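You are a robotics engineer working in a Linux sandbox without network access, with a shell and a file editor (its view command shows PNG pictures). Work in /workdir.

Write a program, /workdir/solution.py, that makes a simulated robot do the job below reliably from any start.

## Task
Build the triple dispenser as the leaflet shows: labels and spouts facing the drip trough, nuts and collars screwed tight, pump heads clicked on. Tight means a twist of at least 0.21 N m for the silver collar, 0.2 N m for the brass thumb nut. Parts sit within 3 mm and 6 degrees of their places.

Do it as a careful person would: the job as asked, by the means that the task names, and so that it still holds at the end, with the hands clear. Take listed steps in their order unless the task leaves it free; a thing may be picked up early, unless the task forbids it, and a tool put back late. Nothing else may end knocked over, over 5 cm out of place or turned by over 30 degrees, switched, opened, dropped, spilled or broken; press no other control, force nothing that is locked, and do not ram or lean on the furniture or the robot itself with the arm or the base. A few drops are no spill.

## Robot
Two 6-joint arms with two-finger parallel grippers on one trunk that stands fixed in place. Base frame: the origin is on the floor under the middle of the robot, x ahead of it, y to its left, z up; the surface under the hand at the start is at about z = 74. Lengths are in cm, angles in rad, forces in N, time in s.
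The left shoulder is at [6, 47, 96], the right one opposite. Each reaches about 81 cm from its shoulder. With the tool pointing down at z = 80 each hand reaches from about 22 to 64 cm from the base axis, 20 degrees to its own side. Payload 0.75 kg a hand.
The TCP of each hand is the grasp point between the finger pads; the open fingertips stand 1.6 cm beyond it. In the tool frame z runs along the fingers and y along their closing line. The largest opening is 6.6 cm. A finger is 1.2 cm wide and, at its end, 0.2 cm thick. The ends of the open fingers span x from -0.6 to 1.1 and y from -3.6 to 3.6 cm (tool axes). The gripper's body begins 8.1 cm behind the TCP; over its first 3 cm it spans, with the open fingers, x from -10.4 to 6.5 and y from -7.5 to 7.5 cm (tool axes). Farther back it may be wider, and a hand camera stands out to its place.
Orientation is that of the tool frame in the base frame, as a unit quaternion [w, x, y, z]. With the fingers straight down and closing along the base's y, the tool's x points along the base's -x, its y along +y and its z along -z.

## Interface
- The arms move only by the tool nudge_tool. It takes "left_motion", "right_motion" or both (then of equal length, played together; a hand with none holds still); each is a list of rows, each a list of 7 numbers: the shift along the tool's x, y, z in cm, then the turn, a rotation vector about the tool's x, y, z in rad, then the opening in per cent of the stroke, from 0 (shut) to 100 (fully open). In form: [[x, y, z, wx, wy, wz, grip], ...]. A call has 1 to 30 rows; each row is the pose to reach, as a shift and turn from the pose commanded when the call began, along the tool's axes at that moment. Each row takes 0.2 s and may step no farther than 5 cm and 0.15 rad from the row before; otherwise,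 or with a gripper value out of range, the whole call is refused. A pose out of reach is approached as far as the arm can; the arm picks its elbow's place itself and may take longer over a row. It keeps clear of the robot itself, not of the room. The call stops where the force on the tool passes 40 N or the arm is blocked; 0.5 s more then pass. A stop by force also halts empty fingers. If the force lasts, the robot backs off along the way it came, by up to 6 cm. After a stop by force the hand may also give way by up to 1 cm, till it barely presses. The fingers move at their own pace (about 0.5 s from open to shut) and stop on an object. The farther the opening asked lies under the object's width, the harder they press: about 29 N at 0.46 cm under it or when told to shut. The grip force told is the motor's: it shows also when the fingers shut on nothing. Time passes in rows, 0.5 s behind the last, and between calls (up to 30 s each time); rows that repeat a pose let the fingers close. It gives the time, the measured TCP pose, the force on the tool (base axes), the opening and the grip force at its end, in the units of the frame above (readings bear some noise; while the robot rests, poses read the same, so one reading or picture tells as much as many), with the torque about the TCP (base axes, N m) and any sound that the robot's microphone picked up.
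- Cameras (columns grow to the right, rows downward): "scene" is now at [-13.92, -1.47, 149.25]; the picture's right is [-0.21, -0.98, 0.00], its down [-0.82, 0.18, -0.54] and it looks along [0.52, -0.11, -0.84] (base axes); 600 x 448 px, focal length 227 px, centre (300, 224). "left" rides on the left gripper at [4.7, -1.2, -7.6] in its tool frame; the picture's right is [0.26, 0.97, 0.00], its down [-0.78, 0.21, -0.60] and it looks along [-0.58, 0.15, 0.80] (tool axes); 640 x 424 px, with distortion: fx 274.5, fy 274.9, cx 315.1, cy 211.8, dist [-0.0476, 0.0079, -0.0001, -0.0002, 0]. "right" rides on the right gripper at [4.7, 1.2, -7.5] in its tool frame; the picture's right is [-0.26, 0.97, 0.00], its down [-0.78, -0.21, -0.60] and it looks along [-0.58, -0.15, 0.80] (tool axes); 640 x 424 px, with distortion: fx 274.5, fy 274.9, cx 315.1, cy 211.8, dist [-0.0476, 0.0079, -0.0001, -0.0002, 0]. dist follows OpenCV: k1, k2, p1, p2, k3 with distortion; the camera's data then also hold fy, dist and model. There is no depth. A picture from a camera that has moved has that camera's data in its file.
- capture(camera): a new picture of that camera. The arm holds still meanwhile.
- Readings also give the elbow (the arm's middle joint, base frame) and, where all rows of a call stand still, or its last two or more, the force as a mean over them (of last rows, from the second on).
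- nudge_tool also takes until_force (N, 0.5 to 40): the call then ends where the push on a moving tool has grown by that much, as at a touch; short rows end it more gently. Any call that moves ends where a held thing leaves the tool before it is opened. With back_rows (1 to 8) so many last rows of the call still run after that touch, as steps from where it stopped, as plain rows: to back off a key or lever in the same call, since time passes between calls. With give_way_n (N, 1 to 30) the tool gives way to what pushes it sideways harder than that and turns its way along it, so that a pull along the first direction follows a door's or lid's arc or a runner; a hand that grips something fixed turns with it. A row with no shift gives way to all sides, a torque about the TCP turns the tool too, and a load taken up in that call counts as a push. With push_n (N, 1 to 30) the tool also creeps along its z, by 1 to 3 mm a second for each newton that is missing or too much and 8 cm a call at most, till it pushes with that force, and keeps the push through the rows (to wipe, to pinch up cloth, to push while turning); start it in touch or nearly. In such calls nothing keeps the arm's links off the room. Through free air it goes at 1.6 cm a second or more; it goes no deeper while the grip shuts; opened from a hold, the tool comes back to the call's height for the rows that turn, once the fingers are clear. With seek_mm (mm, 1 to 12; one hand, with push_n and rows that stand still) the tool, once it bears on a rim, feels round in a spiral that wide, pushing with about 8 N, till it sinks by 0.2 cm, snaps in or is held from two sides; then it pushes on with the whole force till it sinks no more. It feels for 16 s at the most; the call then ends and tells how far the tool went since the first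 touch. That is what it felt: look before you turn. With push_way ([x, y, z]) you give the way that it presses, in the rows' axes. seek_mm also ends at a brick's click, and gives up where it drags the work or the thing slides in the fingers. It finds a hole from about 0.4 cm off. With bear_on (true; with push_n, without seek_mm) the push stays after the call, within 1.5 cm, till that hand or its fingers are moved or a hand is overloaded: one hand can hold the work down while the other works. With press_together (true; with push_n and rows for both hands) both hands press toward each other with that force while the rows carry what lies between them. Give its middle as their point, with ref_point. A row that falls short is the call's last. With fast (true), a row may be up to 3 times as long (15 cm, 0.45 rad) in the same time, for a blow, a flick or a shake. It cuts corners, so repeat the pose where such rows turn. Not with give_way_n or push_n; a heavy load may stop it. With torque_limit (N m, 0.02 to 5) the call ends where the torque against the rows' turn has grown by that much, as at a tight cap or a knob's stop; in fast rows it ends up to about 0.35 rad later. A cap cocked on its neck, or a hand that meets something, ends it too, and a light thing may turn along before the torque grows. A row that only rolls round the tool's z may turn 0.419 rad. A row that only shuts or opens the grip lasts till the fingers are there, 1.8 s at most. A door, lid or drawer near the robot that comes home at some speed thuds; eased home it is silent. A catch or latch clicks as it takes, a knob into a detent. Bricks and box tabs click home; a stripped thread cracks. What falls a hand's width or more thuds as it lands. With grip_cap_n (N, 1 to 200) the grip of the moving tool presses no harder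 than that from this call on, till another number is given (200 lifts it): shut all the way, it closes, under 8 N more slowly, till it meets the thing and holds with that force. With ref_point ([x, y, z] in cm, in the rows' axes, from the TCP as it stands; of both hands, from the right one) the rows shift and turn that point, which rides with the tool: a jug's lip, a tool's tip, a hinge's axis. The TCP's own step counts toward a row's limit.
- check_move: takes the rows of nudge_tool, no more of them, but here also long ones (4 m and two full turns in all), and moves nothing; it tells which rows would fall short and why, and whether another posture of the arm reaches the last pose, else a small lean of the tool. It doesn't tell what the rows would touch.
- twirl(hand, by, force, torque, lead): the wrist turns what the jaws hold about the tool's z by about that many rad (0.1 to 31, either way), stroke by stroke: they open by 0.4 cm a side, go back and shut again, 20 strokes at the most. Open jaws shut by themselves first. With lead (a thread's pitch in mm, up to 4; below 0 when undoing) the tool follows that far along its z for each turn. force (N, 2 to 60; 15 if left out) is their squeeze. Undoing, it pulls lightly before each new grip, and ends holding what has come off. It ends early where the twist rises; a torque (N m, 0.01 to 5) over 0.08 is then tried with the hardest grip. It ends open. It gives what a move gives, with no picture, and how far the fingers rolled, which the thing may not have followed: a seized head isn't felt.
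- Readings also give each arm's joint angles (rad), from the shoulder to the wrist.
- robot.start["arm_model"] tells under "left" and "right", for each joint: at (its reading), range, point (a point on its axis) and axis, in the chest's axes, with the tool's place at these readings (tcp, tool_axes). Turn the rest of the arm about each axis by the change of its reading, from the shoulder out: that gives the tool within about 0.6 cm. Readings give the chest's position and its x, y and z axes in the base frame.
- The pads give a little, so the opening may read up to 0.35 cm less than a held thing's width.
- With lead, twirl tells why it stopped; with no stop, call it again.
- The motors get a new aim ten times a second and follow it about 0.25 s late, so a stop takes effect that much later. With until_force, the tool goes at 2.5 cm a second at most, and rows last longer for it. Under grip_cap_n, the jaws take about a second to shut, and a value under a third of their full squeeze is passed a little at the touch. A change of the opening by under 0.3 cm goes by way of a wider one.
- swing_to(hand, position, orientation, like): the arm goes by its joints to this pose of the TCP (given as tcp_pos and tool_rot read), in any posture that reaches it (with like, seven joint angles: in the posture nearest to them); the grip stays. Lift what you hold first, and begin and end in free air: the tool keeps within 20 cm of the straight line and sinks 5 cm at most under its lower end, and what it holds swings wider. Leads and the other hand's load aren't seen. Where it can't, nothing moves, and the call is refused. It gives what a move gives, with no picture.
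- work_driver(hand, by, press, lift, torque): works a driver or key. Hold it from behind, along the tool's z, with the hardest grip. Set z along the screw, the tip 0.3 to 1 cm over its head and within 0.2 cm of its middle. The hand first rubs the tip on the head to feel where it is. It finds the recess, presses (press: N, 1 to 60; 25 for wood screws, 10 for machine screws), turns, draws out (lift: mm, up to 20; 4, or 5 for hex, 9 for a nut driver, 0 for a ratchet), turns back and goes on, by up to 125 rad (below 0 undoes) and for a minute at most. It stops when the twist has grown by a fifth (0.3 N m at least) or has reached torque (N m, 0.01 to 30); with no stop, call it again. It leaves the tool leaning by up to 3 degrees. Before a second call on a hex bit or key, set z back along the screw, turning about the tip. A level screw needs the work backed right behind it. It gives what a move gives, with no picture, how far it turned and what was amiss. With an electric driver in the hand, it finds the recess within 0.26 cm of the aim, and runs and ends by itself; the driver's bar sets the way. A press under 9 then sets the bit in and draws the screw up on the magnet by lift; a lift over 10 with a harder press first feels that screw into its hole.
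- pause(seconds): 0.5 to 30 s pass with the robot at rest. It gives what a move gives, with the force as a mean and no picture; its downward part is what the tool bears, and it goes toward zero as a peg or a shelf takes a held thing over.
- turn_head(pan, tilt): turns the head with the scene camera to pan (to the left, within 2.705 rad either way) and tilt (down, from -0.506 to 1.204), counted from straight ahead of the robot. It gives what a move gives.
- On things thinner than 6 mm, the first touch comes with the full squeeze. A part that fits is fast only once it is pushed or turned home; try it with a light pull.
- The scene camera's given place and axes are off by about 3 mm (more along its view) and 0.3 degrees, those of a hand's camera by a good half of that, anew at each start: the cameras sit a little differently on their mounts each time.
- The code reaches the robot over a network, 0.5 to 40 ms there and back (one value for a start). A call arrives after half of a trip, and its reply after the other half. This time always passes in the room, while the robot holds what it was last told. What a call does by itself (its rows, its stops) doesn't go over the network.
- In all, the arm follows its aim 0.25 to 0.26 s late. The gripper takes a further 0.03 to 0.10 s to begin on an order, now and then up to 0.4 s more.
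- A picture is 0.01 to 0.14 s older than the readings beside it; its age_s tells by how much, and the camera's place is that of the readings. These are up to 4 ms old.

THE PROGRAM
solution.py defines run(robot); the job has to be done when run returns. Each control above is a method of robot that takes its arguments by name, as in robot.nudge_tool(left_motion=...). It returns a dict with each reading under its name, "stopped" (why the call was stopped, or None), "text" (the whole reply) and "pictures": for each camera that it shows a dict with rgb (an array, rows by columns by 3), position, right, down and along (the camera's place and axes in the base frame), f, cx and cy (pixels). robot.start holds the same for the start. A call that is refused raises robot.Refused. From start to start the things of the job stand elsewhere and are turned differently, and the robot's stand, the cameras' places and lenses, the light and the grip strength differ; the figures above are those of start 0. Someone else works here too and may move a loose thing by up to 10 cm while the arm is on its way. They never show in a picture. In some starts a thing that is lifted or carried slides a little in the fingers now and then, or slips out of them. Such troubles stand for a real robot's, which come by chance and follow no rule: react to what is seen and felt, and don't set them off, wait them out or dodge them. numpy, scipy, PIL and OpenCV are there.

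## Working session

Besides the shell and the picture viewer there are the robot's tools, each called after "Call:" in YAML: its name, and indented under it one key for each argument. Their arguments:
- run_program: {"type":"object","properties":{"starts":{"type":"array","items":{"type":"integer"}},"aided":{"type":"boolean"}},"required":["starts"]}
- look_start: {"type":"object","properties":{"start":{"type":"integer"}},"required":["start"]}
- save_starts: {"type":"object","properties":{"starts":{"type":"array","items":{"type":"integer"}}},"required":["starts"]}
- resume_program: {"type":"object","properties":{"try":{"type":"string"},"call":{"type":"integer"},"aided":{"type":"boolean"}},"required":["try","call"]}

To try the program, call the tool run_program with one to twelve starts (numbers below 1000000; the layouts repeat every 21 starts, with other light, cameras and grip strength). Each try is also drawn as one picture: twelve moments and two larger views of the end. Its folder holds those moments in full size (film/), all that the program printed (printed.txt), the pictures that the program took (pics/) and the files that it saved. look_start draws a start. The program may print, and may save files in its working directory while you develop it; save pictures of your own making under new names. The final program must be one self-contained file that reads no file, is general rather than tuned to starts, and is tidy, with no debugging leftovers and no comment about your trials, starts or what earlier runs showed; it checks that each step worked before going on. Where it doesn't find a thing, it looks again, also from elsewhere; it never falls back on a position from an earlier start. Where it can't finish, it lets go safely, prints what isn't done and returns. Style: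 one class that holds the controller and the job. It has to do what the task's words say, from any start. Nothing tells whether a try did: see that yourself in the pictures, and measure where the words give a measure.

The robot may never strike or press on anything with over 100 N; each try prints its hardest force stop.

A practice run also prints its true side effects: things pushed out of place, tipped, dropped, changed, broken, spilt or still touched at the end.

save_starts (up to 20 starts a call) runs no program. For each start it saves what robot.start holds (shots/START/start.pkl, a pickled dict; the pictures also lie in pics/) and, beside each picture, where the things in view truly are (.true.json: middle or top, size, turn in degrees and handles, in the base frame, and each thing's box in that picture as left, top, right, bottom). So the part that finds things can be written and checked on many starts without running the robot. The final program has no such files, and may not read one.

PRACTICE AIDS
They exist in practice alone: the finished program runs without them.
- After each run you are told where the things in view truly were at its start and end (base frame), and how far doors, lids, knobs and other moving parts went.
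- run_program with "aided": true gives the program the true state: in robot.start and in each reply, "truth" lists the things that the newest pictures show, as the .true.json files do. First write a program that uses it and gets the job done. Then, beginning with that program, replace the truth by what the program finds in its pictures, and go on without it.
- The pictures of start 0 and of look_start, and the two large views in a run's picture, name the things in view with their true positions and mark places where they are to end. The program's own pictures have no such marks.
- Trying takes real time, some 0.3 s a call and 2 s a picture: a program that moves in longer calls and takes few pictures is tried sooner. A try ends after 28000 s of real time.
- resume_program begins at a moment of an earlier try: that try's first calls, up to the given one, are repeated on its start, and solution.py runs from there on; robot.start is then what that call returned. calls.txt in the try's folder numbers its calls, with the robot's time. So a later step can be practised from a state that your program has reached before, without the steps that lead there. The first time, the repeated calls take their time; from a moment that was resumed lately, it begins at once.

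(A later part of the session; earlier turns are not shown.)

```bash
cd /workdir; cat src/k_hand.py src/l_job.py
```

```text
    # -------------------------------------------------------------- picking up and setting down

    def source(self, part):
        """The station at which a part lies."""
        T = self.world.place(part)
        return Station(self.world, part, spins(T, 1 if part.kind.alike else 24), 11.0 if part.name == "pump" else HOVER, True)

    def grasp(self, part, hold, source, lift=True):
        """Shuts a hand on a part, and lifts it."""
        world, hand, grip = self.world, hold.hand, hold.grip
        planned = world.place(part)
        tool = inv(planned) @ source.best(hold)[1] @ hold.tool
        self.grip[hand] = 100 * grip.opening / OPEN
        self.travel(hand, shifted(planned @ tool, UP * HOVER))
        world.loosen(part, (0.15, 0.15, 0, 0, 0, 0.02) if part.parent is None else SEATED)
        for heights in ((HOVER - 0.7, 0.1), ()):
            self.check(hand, part)
            if norm(gap(planned, world.place(part))[:3]) > 1.5:
                raise Trouble(f"the {part.name} stands elsewhere")
            goal = world.place(part) @ tool
            goal = shifted(goal, UP * max(TABLE - 0.05 - apply(goal, np.vstack(finger_hulls(grip.opening)))[:, 2].min(), 0))
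            if heights:
                self.sink(hand, [shifted(goal, UP * height) for height in heights], 0.5)
        self.settle(hand, goal, apply(inv(tool), grip.spot), 0.08)
        if world.tool(hand)[2, 3] - goal[2, 3] > grip.spot[2] - grip.floor - 0.15:
            raise Trouble(f"the fingers do not get around the {part.name}")
        if abs(self.set_grip(hand, 0) - grip.width + 0.05) > 0.45:
            self.set_grip(hand, grip.opening)
            raise Trouble(f"the {part.name} was not caught")
        T, tool = world.place(part), world.tool(hand)
        if lift:
            T = stepped(T, np.r_[0, 0, 0, gap(T @ hold.lifted, T @ hold.tool)[3:]], apply(T, grip.spot))
        world.put(part, shifted(T, -tool[:3, 1] * apply(inv(tool) @ T, grip.spot)[1]), hand, np.zeros(6))
        world.loosen(part, (0.1, 0.03, 0.12, 0.015, 0.04, 0.02), tool)
        part.grip = grip
        if lift:
            self.rise(hand, source.rise)

    def goal_for(self, part, T, height=0.0):
        """The tool's pose that holds its load at a height over T, turned as little as the load's shape allows."""
        now = self.world.place(part)
        spin = wrap(yaw_of(inv(T) @ now), 2 * np.pi / part.kind.alike if part.kind.alike else 1e-9)
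        T = T @ pose(rot=turn((0, 0, yaw_of(inv(T) @ now) - spin)))
        return shifted(T, UP * height) @ inv(part.local)

    def handiest(self, part, poses, height):
        """The one of the poses to which the load is best brought from a height over it."""
        hold = Hold(part.parent, part.grip, inv(part.local), inv(part.local))
        T = Station(self.world, part, poses, height).best(hold)[1]
        return min(poses, key=lambda T: strain(hold.hand, shifted(T @ hold.tool, UP * height), 60.4)) if T is None else T

    def release(self, part, T, parent=None):
        """Opens the hand on a part that now stands at T."""
        hand = part.parent
        self.relax(hand)
        self.world.put(part, T, parent, STANDING if parent is None else SEATED)
        self.set_grip(hand, part.grip.loose)

    def set_down(self, part, poses):
        hand, T = part.parent, self.handiest(part, poses, 1.8)
        self.travel(hand, shifted(T, 1.8 * UP) @ inv(part.local))
        self.look(hand)
        for height in (-0.25, -0.7):
            if self.lower(part, T, height):
                break
        now = self.world.place(part)
        self.release(part, standing(*now[:2, 3], yaw_of(now)))
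        self.rise(hand)

    def put_by(self, part, hands=HANDS, keep_out=()):
        """Moves a part to a free spot on the table from which one of the hands takes it easily."""
        world, source, holds = self.world, self.source(part), holds_of(part.kind)
        spots = free_spots(world, part, keep_out)
        grips = np.array([T[:3, 3] for T, _ in spots]).reshape(-1, 3) + UP * (part.kind.grips[0].spot[2] + HOVER)
        first = np.min([np.maximum(reach_cost(hand, grips), best_hold([hold for hold in holds if hold.hand == hand], [source])[0])
                        for hand in HANDS], 0)
        later = np.min([reach_cost(hand, grips) for hand in hands], 0)
        later += 0.015 * np.linalg.norm(grips - world.place(part)[:3, 3], axis=1) + [0.12 * max(4.5 - left, 0) ** 2 for _, left in spots]
        plans = {}

        def cost_of(k):
            station = Station(world, part, spins(spots[k][0], 2 if part.kind.alike == 2 else 24))
            cost, hold = best_hold(holds, [source, station])
            plans[k] = hold, station
            return 0.5 * cost + later[k]

        bounds = 0.5 * first + later + 0.15
        order = np.argsort(bounds)
        chosen = cheapest([(bounds[k], k) for k in np.r_[order[:30], order[30:1500:21]]], cost_of)[1]
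        if chosen is None:
            raise Trouble(f"there is no way to move the {part.name}")
        hold, station = plans[chosen]
        self.grasp(part, hold, source)
        self.set_down(part, station.poses)

    # -------------------------------------------------------------- fitting

    def seat_of(self, seat):
        return self.world.place(seat.parent) @ seat.local

    def height(self, part, seat):
        return self.world.place(part)[2, 3] - self.seat_of(seat)[2, 3]

    def lower(self, part, T, height, speed=0.2, press=0.0):
        """Lowers the load to a height over the pose T; tells whether it came to bear on something."""
        start = self.world.place(part)[2, 3] - T[2, 3]
        return self.sink(part.parent, [self.goal_for(part, T, level) for level in np.linspace(start, height, 5)[1:]], speed, press)

    def witness(self, hand):
        """The other hand's camera looks at what a hand is doing on the rack."""
        if self.watching == other(hand):
            self.world.loosen(self.rack, (0.05, 0.05, 0, 0, 0, 0.003))
            self.check(other(hand), self.rack)

    def align(self, part, seat, height):
        """Holds the load exactly over its seat, by what both cameras show of the two."""
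        hand = part.parent
        for again in range(3):
            if again < 2:
                self.witness(hand)
            self.look(hand)
            goal = self.goal_for(part, self.seat_of(seat), height)
            miss = gap(self.world.place(part), goal @ part.local)
            if norm(miss[:2]) < 0.07 and abs(miss[5]) < 0.008 and abs(miss[2]) < 0.3 and norm(miss[3:5]) < 0.03:
                break
            self.settle(hand, goal, part.local[:3, 3], 0.06)

    def wiggle(self, part, seat, radius):
        """Circles with a light push, so that the load finds its way in."""
        hand, targets = part.parent, []
        goal = self.goal_for(part, self.seat_of(seat), self.height(part, seat) - 0.25)
        twist = radius / max(np.abs(part.shape.corners[..., 0]).max(), 4) * (part.kind.alike > 0)
        for k in range(1, 31):
            size, angle = min(k / 22, 1, (30 - k) / 4), k * np.pi / 3.3
            step = size * np.r_[radius * np.cos(angle), radius * np.sin(angle), 0, 0, 0, twist * np.sin(0.62 * angle)]
            targets.append(joints_for(hand, within_reach(hand, self.world.as_read(hand, stepped(goal, step)))))
        self.drive(hand, targets, False, until_force=30)
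        self.world.loosen(self.rack, (0.1, 0.1, 0, 0, 0, 0.006))

    def passes(self, part, seat, level):
        """Lowers the load till it is under a level; false if it bears on something before."""
        for beyond in (0.25, 0.65):
            touched = self.lower(part, self.seat_of(seat), level - beyond)
            if touched or self.height(part, seat) < level - 0.1:
                break
        return self.height(part, seat) < level

    def enter(self, part, seat, catch):
        """Gets the load past a height at which it may catch."""
        level = max(catch - 0.4, (catch + seat.thread) / 2)
        for radius in (0.25, 0.4, 0.6, 0.4):
            self.align(part, seat, catch + 0.5)
            if self.passes(part, seat, level):
                return
            self.wiggle(part, seat, radius)
            if self.passes(part, seat, level):
                return
            self.rise(part.parent, 0.6)
        raise Trouble(f"the {part.name} does not go in")

    def insert(self, part, seat):
        """Lowers the load into its seat and lets go of it there."""
        hand, over = part.parent, seat.catches[0] + 1.2
        T = self.handiest(part, spins(self.seat_of(seat), part.kind.alike or 24), over)
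        self.travel(hand, shifted(T, UP * over) @ inv(part.local))
        self.watch(other(hand), T[:3, 3] + UP * seat.catches[0], T @ inv(part.local))
        for catch in seat.catches:
            if self.height(part, seat) > catch + 1.5:
                self.lower(part, self.seat_of(seat), catch + 0.7, 0.5)
            self.enter(part, seat, catch)
        if self.height(part, seat) > seat.thread + 1.2:
            self.lower(part, self.seat_of(seat), seat.thread + 0.6, 0.5)
        for radius in (0.2, 0.4, 0):
            self.lower(part, self.seat_of(seat), seat.thread - 0.35)
            if self.height(part, seat) < seat.thread + 0.3:
                break
            if not radius:
                raise Trouble(f"the {part.name} does not go all the way in")
            self.wiggle(part, seat, radius)
        if seat.clicks:
            self.click(part, seat)
        self.release(part, self.goal_for(part, self.seat_of(seat), seat.thread) @ part.local, seat.parent)
        self.rise(hand, seat.catches[0] + 0.5 if part.name == "collar" else HOVER)
        self.check(hand, part)

    def click(self, part, seat):
        """Presses the load home till it is heard."""
        for depth in (0.5, 1.0, 1.8):
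            if "snap" not in self.heard:
                self.lower(part, self.seat_of(seat), self.height(part, seat) - depth, press=8 * depth)
        if "snap" not in self.heard:
            raise Trouble(f"the {part.name} does not click")

    def fetch(self, part, seat):
        """Picks a part up in a way that suits its seat, by way of a handier spot if need be."""
        holds = holds_of(part.kind)
        target = Station(self.world, part, spins(self.seat_of(seat), part.kind.alike or 24), seat.catches[0] + 1.2)
        costs = {hand: best_hold([hold for hold in holds if hold.hand == hand], [target])[0] for hand in HANDS}
        least = min(costs.values())
        if least == np.inf:
            raise Trouble(f"the place of the {part.name} is out of reach")
        for detour in (4.0, 6.0, np.inf):
            if part.name not in BOTTLES or self.label_known(part):
                source = self.source(part)
                cost, hold = best_hold(holds, [source, target], np.inf if part.name == "pump" else least + detour)
                if hold is not None and (cost < least + detour or part.name == "pump"):
                    return self.grasp(part, hold, source)
            if part.name != "pump":
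                self.uncover(part)
                self.put_by(part, [hand for hand in HANDS if costs[hand] < least + 1.2])
        raise Trouble(f"the {part.name} cannot be brought to its place")

    # -------------------------------------------------------------- screwing

    def around(self, hand, part, roll, above=0.0):
        """The upright tool pose, with the last joint at roll, whose fingertips flank a threaded part."""
        world = self.world
        T = pose(world.place(part)[:3, 3] + UP * (TIP + 0.35 + above), DOWN)
        q = joints_for(hand, world.as_read(hand, T))
        return T @ pose(rot=turn((0, 0, roll - q[5])))

    def screw(self, part, seat):
        """Runs a threaded part down with a light grip, and tightens it with a hard one."""
        world, grip = self.world, part.kind.grips[0]
        hand = min(HANDS, key=lambda hand: norm(self.seat_of(seat)[:2, 3] - SHOULDER[hand][:2]) - 5 * (hand == "right"))
        self.grip[hand] = 100 * (grip.width + 1.4) / OPEN
        self.travel(hand, self.around(hand, part, -ROLL, HOVER))
        self.watch(other(hand), self.seat_of(seat)[:3, 3], self.around(hand, part, 0))
        self.look(hand)
        self.sink(hand, [self.around(hand, part, -ROLL, above) for above in (HOVER - 0.7, 0)], 0.5)
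        seated = firm = 0
        for _ in range(int(seat.thread / seat.pitch * 1.6) + 6):
            self.witness(hand)
            self.look(hand)
            self.settle(hand, self.around(hand, part, -ROLL), np.zeros(3))
            if abs(self.set_grip(hand, 0, 200 if seated else 12) - grip.width + 0.1) > 0.4:
                raise Trouble(f"the {part.name} was not caught on its thread")
            start = self.joints(hand)[5]
            self.follow(hand, [shifted(world.tool(hand), -UP * (0.1 + seat.pitch / 2 * (not seated)))], 0.4, False, until_force=30)
            if seated:
                stopped = self.roll(hand, start + 2.0, 0.07, torque_limit=TIGHT)["stopped"]
            else:
                stopped = self.roll(hand, ROLL, torque_limit=0.1)["stopped"]
            turned = self.joints(hand)[5] - start
            sunk = min(seat.pitch * turned / (2 * np.pi), max(self.height(part, seat), 0))
            part.local = shifted(part.local, -UP * sunk)
            world.loosen(part, (0, 0, sunk / 2, 0, 0, 0))
            firm = firm + 1 if seated and stopped else 0
            seated = bool(stopped)
            self.relax(hand)
            self.set_grip(hand, grip.width + 1.4)
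            if firm == 2:
                break
            self.roll(hand, -ROLL)
        self.rise(hand, HOVER + 2)
        self.witness(hand)
        self.look(hand)
        if firm < 2 or self.height(part, seat) > 0.35:
            raise Trouble(f"the {part.name} does not get tight")

    # -------------------------------------------------------------- the job

    def persist(self, action, *args):
        """Tries an action anew after each trouble."""
        for left in range(5, -1, -1):
            try:
                while self.lost:
                    self.seek(self.lost[0], [self.view])
                return action(*args)
            except Trouble as trouble:
                self.recover(trouble)
                if not left:
                    raise

    def recover(self, trouble):
        """Takes the hands away from what they were at."""
        for hand in HANDS:
            if self.world.load(hand) is None and self.grip[hand] == 0:
                self.set_grip(hand, self.world.readings[hand].width + 1.0)
            if hand != self.watching and self.world.tool(hand)[2, 3] < TABLE + 22:
                self.rise(hand, HOVER)

    def rack_home(self):
        """Where the rack has to stand for the arms to reach all its seats from straight above."""
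        yaw = np.copysign(np.pi / 2, yaw_of(self.world.place(self.rack)))
        for x in np.arange(35, 41, 0.5):
            home = standing(x, np.sqrt(55.3 ** 2 - (x - 6) ** 2) - 54, yaw) @ pose((0, -ROW, 0))
            if self.world.from_edge(apply(home, self.rack.shape.skin)[:, :2]).min() > 2.5:
                break
        return home

    def in_the_way(self, thing, lane, margin):
        """The things on the table that a thing would come near on a lane."""
        world = self.world
        room = Room(world, None, world.parts, [(thing.shape, T) for T in lane[1:]])
        return [part for part in world.parts if part is not thing and part.parent is None
                and room.distance(apply(world.place(part), part.shape.skin), table=False).min() < margin]

    def shove(self, thing, home, margin=1.5):
        """Clears a lane and slides a big thing along it."""
        for _ in range(12):
            T = self.world.place(thing)
            way = gap(T, home)
            if norm(way[:2]) < 1.3 and abs(way[5]) < 0.12:
                return
            lane = [stepped(T, way * share) for share in np.linspace(0, 1, 7)]
            blocking = [part for part in self.in_the_way(thing, lane, margin) if part.name not in FURNITURE + ("bar",)]
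            if blocking:
                part = max(blocking, key=lambda part: part.shape.box[1][2])
                self.put_by(part, ["right"] if part.name in ("collar", "head") else HANDS, [(thing.shape, at) for at in lane])
            else:
                self.drag(thing, lane)
        raise Trouble(f"the {thing.name} does not get to its place")

    def uncover(self, part):
        """Slides the pumps' stand a little aside if it keeps the hands from a part."""
        world, stand = self.world, self.world.named("stand")[0]

        def effort(T):
            local, stand.local = stand.local, T
            cost = best_hold(holds_of(part.kind), [self.source(part)])[0]
            stand.local = local
            return min(cost, 20)

        if effort(stand.local) > 6 and norm(gap(stand.local, world.place(part))[:2]) < 22:
            options = []
            for angle in np.radians(np.arange(0, 360, 30)):
                T = shifted(self.stand_at, (3.6 * np.cos(angle), 3.6 * np.sin(angle), 0))
                blocking = self.in_the_way(stand, [T, T], 0.6)
                if not any(thing is part or thing.name in FURNITURE for thing in blocking):
                    options.append((effort(T) + len(blocking), T))
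            cost, T = min(options, key=lambda option: option[0], default=(np.inf, None))
            if cost < effort(stand.local) - 2:
                self.shove(stand, T, 0.6)

    def drag(self, thing, lane):
        """Slides a thing along a lane, as far as one hand can."""
        world, source = self.world, self.source(thing)
        for count in (7, 4, 2):
            hold = best_hold(holds_of(thing.kind), [source] + [Station(world, thing, [T], picking=True) for T in lane[1:count]])[1]
            if hold is not None:
                break
        else:
            raise Trouble(f"the {thing.name} is out of reach")
        self.grasp(thing, hold, source, False)
        hand, tools = hold.hand, [shifted(T, 0.2 * UP) @ inv(thing.local) for T in lane[1:count]]
        self.follow(hand, tools, 0.5, False, until_force=30)
        for _ in range(2):
            miss = gap(world.tool(hand), tools[-1]) * (1, 1, 0, 0, 0, 1)
            if norm(miss[:2]) > 0.7 or abs(miss[5]) > 0.06:
                beyond = miss * min(0.7, 1.2 / norm(miss[:2]))
                self.follow(hand, [stepped(tools[-1], beyond)], 0.4, False, until_force=30)
        now = world.place(thing)
        self.release(thing, standing(*now[:2, 3], yaw_of(now)))
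        self.rise(hand)
        self.grip[hand] = 100.0
        self.rise(hand, 7.0)
        world.loosen(thing, (0.5, 0.5, 0, 0, 0, 0.1))
        self.check(hand, thing)

    def fit(self, part, seat):
        if part.parent is not seat.parent:
            self.heard = ""
            if part.parent not in HANDS:
                self.fetch(part, seat)
            self.insert(part, seat)
        if seat.thread:
            self.screw(part, seat)
        part.fitted = True

    def fill(self, name, seats):
        """Fits the parts of a name into the seats, pairing them from right to left."""
        world = self.world
        parts = sorted(world.named(name), key=lambda part: world.place(part)[1, 3])
        for part, seat in zip(parts, sorted(seats, key=lambda seat: self.seat_of(seat)[1, 3])):
            self.persist(self.fit, part, seat)

    def build(self):
        world = self.world
        views = self.survey()
        for shift in (-4, 4):
            if self.take_stock(views):
                views += [view for hand in HANDS for view in self.sweep(hand, world.parts, shift)]
            else:
                break
        self.assemble()

    def assemble(self):
        world, rack = self.world, self.rack
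        bottles, deck = [world.named(name)[0] for name in BOTTLES], PLATE + SLEEVE + BAR
        self.stand_at = world.place(world.named("stand")[0])
        self.persist(self.shove, rack, self.rack_home())
        self.fill("trough", [Seat(rack, (0, GUTTER, POCKET), [PLATE - POCKET])])
        self.fill("grid", [Seat(world.named("trough")[0], (0, 0, 0.28), [2.27])])
        pockets = [Seat(rack, (k * PITCH, ROW, POCKET), [PLATE - POCKET]) for k in (-1, 0, 1)]
        for name, seat in sorted(zip(BOTTLES, pockets), key=lambda pair: self.seat_of(pair[1])[1, 3]):
            self.fill(name, [seat])
        self.fill("sleeve", [Seat(rack, (x, ROW, PLATE), [ROD_TOP - PLATE]) for x in (-ROD, ROD)])
        self.fill("bar", [Seat(rack, (0, ROW, deck - BAR), [POCKET + BOTTLE - deck + BAR, ROD_TOP - deck + BAR])])
        self.fill("nut", [Seat(rack, (x, ROW, deck), [ROD_TOP - deck], 0.7, 0.14) for x in (-ROD, ROD)])
        self.fill("pump", [Seat(bottle, (0, 0, BOTTLE - FLANGE), [FLANGE, 2.55]) for bottle in bottles])
        self.fill("collar", [Seat(bottle, (0, 0, 11.2), [4.75, 3.1, 1.55], 0.9, 0.4) for bottle in bottles])
        self.fill("head", [Seat(bottle, (0, 0, 14.95), [1.0], clicks=True) for bottle in bottles])
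```

```bash
cd /workdir; cat src/h_plan.py src/j_see.py
```

```text
# ------------------------------------------------------------------ planning

REACH, HOVER = 60.1, 3.5


@lru_cache(64)
def gripper_balls(width):
    """The gripper as balls (x, y, z, radius) in the tool's frame."""
    finger = [(1.8, y, -4.5, 1.1) for y in (1.3, 2.1)]
    for d in (0.14, 0.7, 1.4, 2.2, 3.1, 4.2, 5.5, 7.0):
        r = 0.12 + 0.163 * d
        finger += [(x, 0.098 * d + r, TIP - d, r) for x in np.linspace(r - 0.17 - 0.357 * d, 0.8 + 0.205 * d - r, 3)]
    finger = np.array(finger) + (0, width / 2, 0, 0)
    rail = [(x, y, -8.8, 1.5) for x in (-0.8, 0.8) for y in np.linspace(-6.4, 6.4, 7)]
    camera = [(5.3, y, z, 1.35) for y in (-2.3, 0, 2.3) for z in (-8.4, -11)]
    housing = [(x, y, -10.9, 1.6) for x in (-9.4, -6.5, -3.5) for y in (-1.2, 1.2)] + [(-8.5, 0, -12.5, 2.6)]
    wrist = [(0, 0, z, 4) for z in (-13, -17, -21)]
    return np.vstack([finger, finger * (1, -1, 1, 1), rail, camera, housing, wrist])


class Room:
    """What stands in the way of one arm."""

    def __init__(self, world, hand, without=(), extra=()):
        self.hand = hand
        self.things = [(part.shape, inv(world.place(part))) for part in world.parts
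                       if part not in without and part.parent not in HANDS]
        self.things += [(shape, inv(T)) for shape, T in extra]

    def distance(self, points, radii=0.0, table=True, enough=3.0):
        """How far the balls are from the nearest thing, up to enough."""
        radii = np.broadcast_to(radii, len(points))
        out = np.minimum(points[:, 2] - radii - TABLE if table else np.full(len(points), enough), enough)
        for shape, back in self.things:
            local = apply(back, points)
            near = np.flatnonzero(np.maximum(shape.box[0] - local, local - shape.box[1]).max(1) < radii + enough)
            if len(near):
                out[near] = np.minimum(out[near], shape.distance(local[near]) - radii[near])
        return out

    def clearance(self, tools, width, load=None, table=True):
        """For each tool pose the room around the fingertips or the load, and around the rest of the arm."""
        balls = gripper_balls(width)
        if load is not None:
            balls = np.vstack([balls, np.c_[load, np.zeros(len(load))]])
        is_tip = np.r_[(balls[:, 2] > -1.0) | (balls[:, 3] == 0), [False] * 4]
        points = []
        for T in tools:
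            q = joints_for(self.hand, T)
            fore = turn((0, 0, q[0])) @ turn((0, q[1] + q[2], 0))[:, 2]
            points += [apply(T, balls[:, :3]), wrist_of(T) - np.outer((5, 10, 15, 20), fore)]
        radii = np.tile(np.r_[balls[:, 3], [4] * 4], len(tools))
        room = self.distance(np.vstack(points), radii, table).reshape(len(tools), -1)
        return room[:, is_tip].min(1), room[:, ~is_tip].min(1)


def strain(hand, T, limit=REACH):
    """How awkward a tool pose is for the arm; infinite where it is not reached."""
    q = posture(hand, T)
    span = norm(wrist_of(T) - SHOULDER[hand])
    if q is None or span > limit:
        return np.inf
    return 0.12 * max(span - 57.5, 0) ** 2 + 2 * max(0.6 - q[4], 0) + 0.5 * max(abs(q[5]) - 2.2, 0) + 0.1 * np.abs(q[[3, 5]]).sum()


def routes(hand, start, goal):
    """Ways from one tool pose to another, the lowest first: up, across and down."""
    relative = Rotation.from_matrix(goal[:3, :3] @ start[:3, :3].T).as_quat()
    twist = wrap(2 * np.arctan2(relative[2], relative[3]))
    rest = turn_of(turn((0, 0, -twist)) @ goal[:3, :3] @ start[:3, :3].T)
    begin, end = wrist_of(start), wrist_of(goal)

    def raised(wrist, level):
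        out = np.r_[wrist[:2], max(wrist[2], level)] - SHOULDER[hand]
        out[:2] *= min(1, np.sqrt(max(norm(wrist - SHOULDER[hand]), 59.7) ** 2 - out[2] ** 2) / norm(out[:2]))
        return out + SHOULDER[hand]

    for level in (0, *np.arange(min(begin[2], end[2]) + 3, 138, 3.0)):
        for spin in (twist, twist - np.sign(twist + 1e-9) * 2 * np.pi):
            keys = np.array([begin, raised(begin, level), raised(end, level), end])
            lengths = np.linalg.norm(np.diff(keys, axis=0), axis=1) + 1e-6
            lengths[1] = max(lengths[1], 25 * (abs(spin) + norm(rest)))
            marks = np.r_[0, np.cumsum(lengths)]
            tools, last = [], None
            for at in np.linspace(0, marks[-1], 2 + int(marks[-1] / 1.6)):
                share = np.clip((at - marks[1]) / lengths[1], 0, 1)
                rot = turn((0, 0, share * spin)) @ turn(share * rest) @ start[:3, :3]
                T = pose(np.array([np.interp(at, marks, keys[:, k]) for k in range(3)]) + HAND * rot[:, 2], rot)
                q = joints_for(hand, T)
                if q is None or q[4] < 0.12 or abs(q[5]) > 3.02 or (last is not None and np.abs(q - last).max() > 0.6):
                    break
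                tools.append(T)
                last = q
            else:
                yield tools
                break


def pitch_cost(pitch):
    return (pitch / 25) ** 2 + abs(pitch) / 40


def reach_cost(hand, points, most=56):
    """For each point the least cost of pitching the tool, by most degrees at the most, so that it gets there."""
    pitch = np.arange(0, most + 1, 7)[:, None]
    off = points - SHOULDER[hand]
    span = np.hypot(np.hypot(*off[:, :2].T) - HAND * np.sin(np.radians(pitch)), off[:, 2] + HAND * np.cos(np.radians(pitch)))
    return np.where(span > REACH, np.inf, pitch_cost(pitch) + 0.12 * np.maximum(span - 57.5, 0) ** 2).min(0)


class Hold:
    """One hand's grasp of a part: the grip, and the tool's pose in the part's frame, as it lies and once lifted."""

    def __init__(self, hand, grip, tool, lifted, pitch=0, lean=0):
        self.hand, self.grip, self.tool, self.lifted, self.pitch = hand, grip, tool, lifted, abs(pitch)
        self.cost = grip.cost + pitch_cost(pitch) + 20 * abs(lean)


@cache
def holds_of(kind):
    return [Hold(hand, grip, grip.tool(way, np.radians(pitch), lean), grip.tool(way, np.radians(pitch)), pitch, lean)
            for grip in kind.grips for way in grip.ways for lean in grip.leans for hand in HANDS for pitch in range(-56, 57, 7)]


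class Seat:
    """A part's place on another part.

    catches are the heights over it at which the part may catch on its way down. A part with a thread
    of some pitch comes to rest at the height where that begins.
    """

    def __init__(self, parent, spot, catches, thread=0.0, pitch=0.0, clicks=False):
        self.parent, self.local, self.catches = parent, pose(spot), catches
        self.thread, self.pitch, self.clicks = thread, pitch, clicks


class Station:
    """Where a part is picked up or set down: poses of which any will do, and the straight rise over them."""

    def __init__(self, world, part, poses, rise=HOVER, picking=False):
        self.part, self.poses, self.rise, self.picking = part, np.array(poses), rise, picking
        self.rooms = {hand: Room(world, hand, world.family(part)) for hand in HANDS}
        self.known = {}

    def tool(self, hold):
        return hold.tool if self.picking else hold.lifted

    def bounds(self, hold):
        """For each pose a lower bound of the hold's cost, from the reach alone."""
        wrists = self.poses[:, :3, :3] @ wrist_of(self.tool(hold)) + self.poses[:, :3, 3] - SHOULDER[hold.hand]
        span = np.maximum(np.linalg.norm(wrists, axis=1), np.linalg.norm(wrists + self.rise * UP, axis=1))
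        return np.where(span > REACH, np.inf, 0.12 * np.maximum(span - 57.5, 0) ** 2)

    def best(self, hold):
        """The hold's least cost here, and the pose that has it."""
        if hold not in self.known:
            tools = self.poses @ self.tool(hold)
            strains = [strain(hold.hand, T) if bound < np.inf else bound for T, bound in zip(tools, self.bounds(hold))]
            self.known[hold] = cheapest(zip(strains, self.poses), lambda T: self.cost(hold, T))
        return self.known[hold]

    def cost(self, hold, T):
        tools = [shifted(T @ self.tool(hold), UP * up) for up in np.linspace(0, self.rise, 3)]
        cost = max(strain(hold.hand, tool) for tool in tools)
        if cost == np.inf or abs(joints_for(hold.hand, tools[0])[5] - joints_for(hold.hand, tools[2])[5]) > 1:
            return np.inf
        opening = hold.grip.opening if self.picking else hold.grip.loose
        balls = gripper_balls(opening)
        low = apply(tools[0], balls[:, :3])[:, 2] - balls[:, 3] - TABLE
        is_body = balls[:, 2] < -1.0
        own = self.part.shape.distance(apply(hold.tool, balls[is_body, :3])) - balls[is_body, 3]
        if low[is_body].min() < 0.3 or own.min() < -0.05:
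            return np.inf
        tips, body = (room.min() for room in self.rooms[hold.hand].clearance(tools, opening, table=False))
        if tips < -0.02 or body < 0.3:
            return np.inf
        high = wrist_of(tools[0]) + UP * max(TABLE + 16 - T[2, 3], 0) * (not self.picking)
        cost += 0.8 * max(norm(high - SHOULDER[hold.hand]) - 60, 0)
        return cost + 0.5 * max(1.5 - min(body, low[is_body].min()), 0) ** 2 + 2 * max(0.25 - tips, 0)


def cheapest(options, cost):
    """The least cost and its option; options are (lower bound of the cost, option)."""
    best, chosen = np.inf, None
    for bound, option in sorted(options, key=lambda o: o[0]):
        if bound >= best - 0.05:
            break
        value = cost(option)
        if value < best:
            best, chosen = value, option
    return best, chosen


def best_hold(holds, stations, limit=np.inf):
    """The least cost of a hold that serves at all the stations, and that hold."""
    def cost(hold):
        total = hold.cost
        for station in stations:
            total += station.best(hold)[0] if total < np.inf else 0
        return total

    bounds = [hold.cost + sum(station.bounds(hold).min() for station in stations) for hold in holds]
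    return cheapest([option for option in zip(bounds, holds) if option[0] < limit], cost)


def free_spots(world, part, keep_out=()):
    """Poses on the table at which a part could be put by, and how much room each leaves around it."""
    x, y = np.meshgrid(np.arange(10.0, 85), np.arange(-75.0, 76), indexing="ij")
    room = Room(world, None, world.family(part), keep_out)
    free = room.distance(np.c_[x.ravel(), y.ravel(), np.full(x.size, TABLE + 1)], table=False, enough=9).reshape(x.shape)
    free = np.minimum(free, world.from_edge(np.stack([x, y], -1)) + 0.5)
    spots = np.mgrid[25:65:2.5, -58:59:2.5].reshape(2, -1).T
    corners = part.shape.corners.reshape(-1, 3)
    if part.kind.alike == 2:
        yaws, margin = np.arange(8) * np.pi / 8, corners[:, 1].max()
        spine = np.outer(np.linspace(-1, 1, 13), (corners[:, 0].max() - margin / 2, 0, 0))
    else:
        yaws, margin, spine = [0.0], np.hypot(*corners[:, :2].T).max(), np.zeros((1, 3))
    out = []
    for yaw in yaws:
        cells = spots[:, None] + apply(standing(0, 0, yaw), spine)[:, :2] - (x[0, 0], y[0, 0])
        around = ndimage.map_coordinates(free, cells.transpose(2, 0, 1), order=1).min(1) - margin
        out += [(standing(*spot, yaw), left) for spot, left in zip(spots, around) if left > 1.5]
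    return out

    # -------------------------------------------------------------- looking

    @staticmethod
    def eyeing(hand, spot, distance, pitch, yaw):
        """The tool pose from which a hand's camera has a spot in the free part of its picture, and the camera's place."""
        eye = np.array([4.72, -1.24 * side_of(hand), -7.58])
        rot = pitched(0, 0, 0, pitch, yaw)[:3, :3]
        T = pose(spot - rot @ (eye + distance * np.array([-0.28, 0.08 * side_of(hand), 0.957])), rot)
        return T, apply(T, eye)

    def free_hands(self):
        return [hand for hand in HANDS if self.world.load(hand) is None]

    def viewpoint(self, spot, distance, normals=(UP,), part=None):
        """A hand and a tool pose whose camera has a free view of a spot, from the side of one of the normals."""
        options = []
        for hand in self.free_hands():
            for yaw in np.radians(np.arange(-180, 180, 20)):
                for pitch in np.radians(np.arange(-20, 41, 15)):
                    T, eye = self.eyeing(hand, spot, distance, pitch, yaw)
                    facing = max(normal @ (eye - spot) / distance for normal in normals)
                    if facing > 0.3:
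                        cost = 4 * (1 - facing) + strain(hand, T, 59.5)
                        options.append((cost, (cost, hand, T, eye)))

        def cost_of(option):
            cost, hand, T, eye = option
            line = spot + np.outer(np.linspace(0.12, 1, 25), eye - spot)
            hidden = Room(self.world, hand, [part]).distance(line, table=False).min() < 0.8
            return cost + 3 * hidden if np.min(Room(self.world, hand).clearance([T], OPEN)) > 2.5 else np.inf

        chosen = cheapest(options, cost_of)[1]
        return None if chosen is None else chosen[1:3]

    def watch(self, hand, spot, busy):
        """Sets a hand's camera on a spot from the side, clear of the other hand at its pose busy."""
        room, self.watching = Room(self.world, hand, extra=[(SWEPT, busy)]), None
        options = [(0.12 * (distance - 30) + 3 * abs(pitch - 0.8) + 1.5 * abs(yaw - 1.05),
                    self.eyeing(hand, spot, distance, pitch, -side_of(hand) * yaw)[0])
                   for distance in (30, 34, 38, 43) for pitch in (0.8, 0.6, 0.4) for yaw in (1.05, 1.3, 0.8, 1.9)]
        now = self.world.tool(hand)
        options += [(cost - 0.8, now) for cost, T in options if norm(gap(now, T) * (1, 1, 1, 25, 25, 25)) < 7.5]
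        for _, T in sorted(options, key=lambda option: option[0]):
            if (T is now or strain(hand, T, 59.5) < 1.5) and np.min(room.clearance([T], OPEN)) > 2.9:
                if T is not now:
                    if self.route(hand, T)[0] > 0:
                        continue
                    self.grip[hand] = 100.0
                    self.travel(hand, T)
                self.watching = hand
                return

    def look_from(self, hand, T):
        self.grip[hand] = 100.0
        self.travel(hand, T)
        return self.capture(hand)

    def survey(self):
        """Finds the table and the rack, learns the errors of both arms, and gives views of the whole table."""
        world = self.world
        for hand in HANDS:
            self.anchor(hand)
            self.follow(hand, [parked(hand)], 3.6)
            world.learn_mount(self.robot.capture(camera=hand)["pictures"][hand], hand)
        self.take(self.robot.turn_head(pan=0.0, tilt=0.9))
        scene = self.capture("scene")
        world.table = table_outline(scene)
        for name, area in (("rack", WHOLE_TABLE), ("leaflet", (60, 92, -35, 35))):
            found = Search(world, [scene], area).find(KINDS[name])
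            if not found:
                raise Trouble(f"the {name} is not to be seen")
            world.add(KINDS[name], found[0][1])
        rack, views = world.parts[0], [scene]
        self.rack = rack
        world.observe(scene, world.parts)
        for hand in HANDS:
            side = side_of(hand)
            view = self.look_from(hand, pitched(world.place(rack)[0, 3] - 9, 15 * side, 103, 0.0, -0.26 * side))
            world.observe(view, [rack], world.register(view, [rack], 0.13))
            views += [view] + self.sweep(hand, world.parts)
        return views

    def sweep(self, hand, parts, shift=0.0):
        """Views from all over one hand's half of the table."""
        views, side = [], side_of(hand)
        for x, y, pitch in SWEEP:
            views.append(self.look_from(hand, pitched(x, (y + shift) * side, 103, pitch, -0.26 * side)))
            self.world.observe(views[-1], parts, self.world.register(views[-1], parts))
        return views

    def take_stock(self, views):
        """Adds the things that the views show and that are still missing; gives the names of those not found."""
        world = self.world
        for stock in STOCK:
            for view in views:
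                world.aim(view)
            search = Search(world, views)
            for name in stock:
                missing = stock[name] - len(world.named(name))
                rest = pose(1.4 * UP * (name == "bar"))
                for score, T in search.find(KINDS[name], missing, rest)[:missing] if missing else ():
                    if score < 1:
                        break
                    new = [world.add(KINDS[name], T)]
                    if name == "stand":
                        new += [world.add(KINDS["pump"], T @ pose((5.5 * k, 0, 10.6 - FLANGE)), new[0], SEATED) for k in (-1, 0, 1)]
                    if name == "bar":
                        new.append(world.add(KINDS["rest"], T @ inv(rest)))
                    for part in new:
                        search.leave_out(part.shape, world.place(part))
            for view in views:
                world.observe(view, world.parts, world.register(view, world.parts) if stock is STOCK[0] else ())
        for view in views:
            world.read_labels(view)
        return [name for stock in STOCK for name in stock if len(world.named(name)) < stock[name]]

    def look(self, hand, part=None):
        """Fits what a hand's camera shows, loads included; tells whether a part is where it is thought to be."""
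        world = self.world
        view = self.view = self.capture(hand)
        held = [thing for thing in world.parts if thing.parent in HANDS]
        family = [] if part is None else world.family(part)
        standing_parts = [thing for thing in world.parts if thing not in held + self.lost]
        hints = dict(world.register(view, standing_parts, 0.025))
        there = True
        if part is not None:
            T = hints.get(part, world.place(part))
            seems = T @ inv(world.place(part))
            edges = [outline(view, kin.shape, seems @ world.place(kin), world.blockers(view, kin)) for kin in family]
            score, at = slide(view, part.kind, T, 1.0, 0.12, [np.concatenate(column) for column in zip(*edges)])
            there = score > 0.35
            for kin in family:
                hints[kin] = at @ inv(world.place(part)) @ world.place(kin)
        for thing in held:
            tool, T = world.tool(thing.parent), world.place(thing)
            if thing.parent == hand:
                world.loosen(thing, (0.04, 0.01, 0.06, 0.004, 0.025, 0.004), tool)
            pivot = apply(T, thing.grip.spot)
            swing = np.clip(0.12 / np.linalg.norm(thing.shape.corners - thing.grip.spot, axis=-1).max(), 0.008, 0.04)
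            steps = [(np.r_[0.06 * UP, 0, 0, 0], 9), (np.r_[0.06 * np.cross(tool[:3, 1], UP), 0, 0, 0], 4),
                     (np.r_[0, 0, 0, swing * tool[:3, 1]], int(0.17 / swing))]
            score, step = match(view, outline(view, thing.shape, T, world.blockers(view, thing)), steps, pivot)
            if score > 0.3:
                hints[thing] = stepped(T, step, pivot)
        parts = [thing for thing in standing_parts + held if there or thing not in family]
        found = world.observe(view, parts, [hint for hint in hints.items() if hint[0] in parts])
        return there and (part is None or max(found.get(kin, (0,))[0] for kin in family) > 0.3)

    def check(self, hand, part):
        """Makes sure with a hand's camera that a part is where it is thought to be."""
        if not self.look(hand, part):
            self.lose(part)
            raise Trouble(f"the {part.name} is not where it should be")

    def seek(self, part, views=()):
        """Finds a part again that is not where it was: nearby first, then all over the table."""
        world, views = self.world, list(views)
        x, y = world.place(part)[:2, 3]
        reach = 13 + np.abs(part.shape.corners[..., :2]).max()
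        area = x - reach, x + reach, y - reach, y + reach
        others = [thing for thing in world.parts if thing not in world.family(part)]
        for stage in range(4):
            if stage == 1:
                for distance, normal in ((34, UP), (28, turn((0.5 * np.sign(y), 0, 0)) @ UP)):
                    where = self.viewpoint(np.array([x, y, TABLE + 2]), distance, [normal], part)
                    if where is not None:
                        views.append(self.look_from(*where))
                        world.observe(views[-1], others, world.register(views[-1], others, 0.025))
            if stage > 1:
                area = WHOLE_TABLE
                views += [view for hand in self.free_hands() if hand == HANDS[(stage + int(y < 0)) % 2] for view in self.sweep(hand, others)]
            if views:
                search = Search(world, views, area, world.family(part))
                rests = [pose(), pose(1.4 * UP)] if part.name == "bar" else [pose()]
                found = [entry for rest in rests for entry in search.find(part.kind, 1, rest)]
                score, T = max(found, key=lambda entry: entry[0], default=(0, None))
                if score > 1:
                    world.put(part, T)
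                    self.lost.remove(part)
                    part.faces[:] = 0
                    world.observe(views[-1], world.parts)
                    for view in views:
                        world.read_labels(view)
                    return
        raise Trouble(f"the {part.name} is not to be found")

    def label_known(self, bottle):
        """Looks at a bottle's sides till the label's is known, and makes that side its front."""
        world = self.world
        for looks in range(3):
            first, second = np.sort(bottle.faces)[:1:-1]
            if (first > 0.4 and first > second + 0.4) or (first > -0.2 and second < -0.3):
                side = int(bottle.faces.argmax())
                bottle.local, bottle.faces = spins(bottle.local, 4)[side], np.array([3.0, -1, -1, -1])
                return True
            T = world.place(bottle)
            normals = [-side[:3, 1] for side, seen in zip(spins(T, 4), bottle.faces) if seen > min(-0.3, second - 0.01)]
            where = self.viewpoint(apply(T, (0, 0, 4.5)), 22 + 4 * looks, normals, bottle)
            if where is None or looks == 2:
                return False
            self.grip[where[0]] = 100.0
            self.travel(*where)
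            self.check(where[0], bottle)
            world.read_labels(self.view)
```

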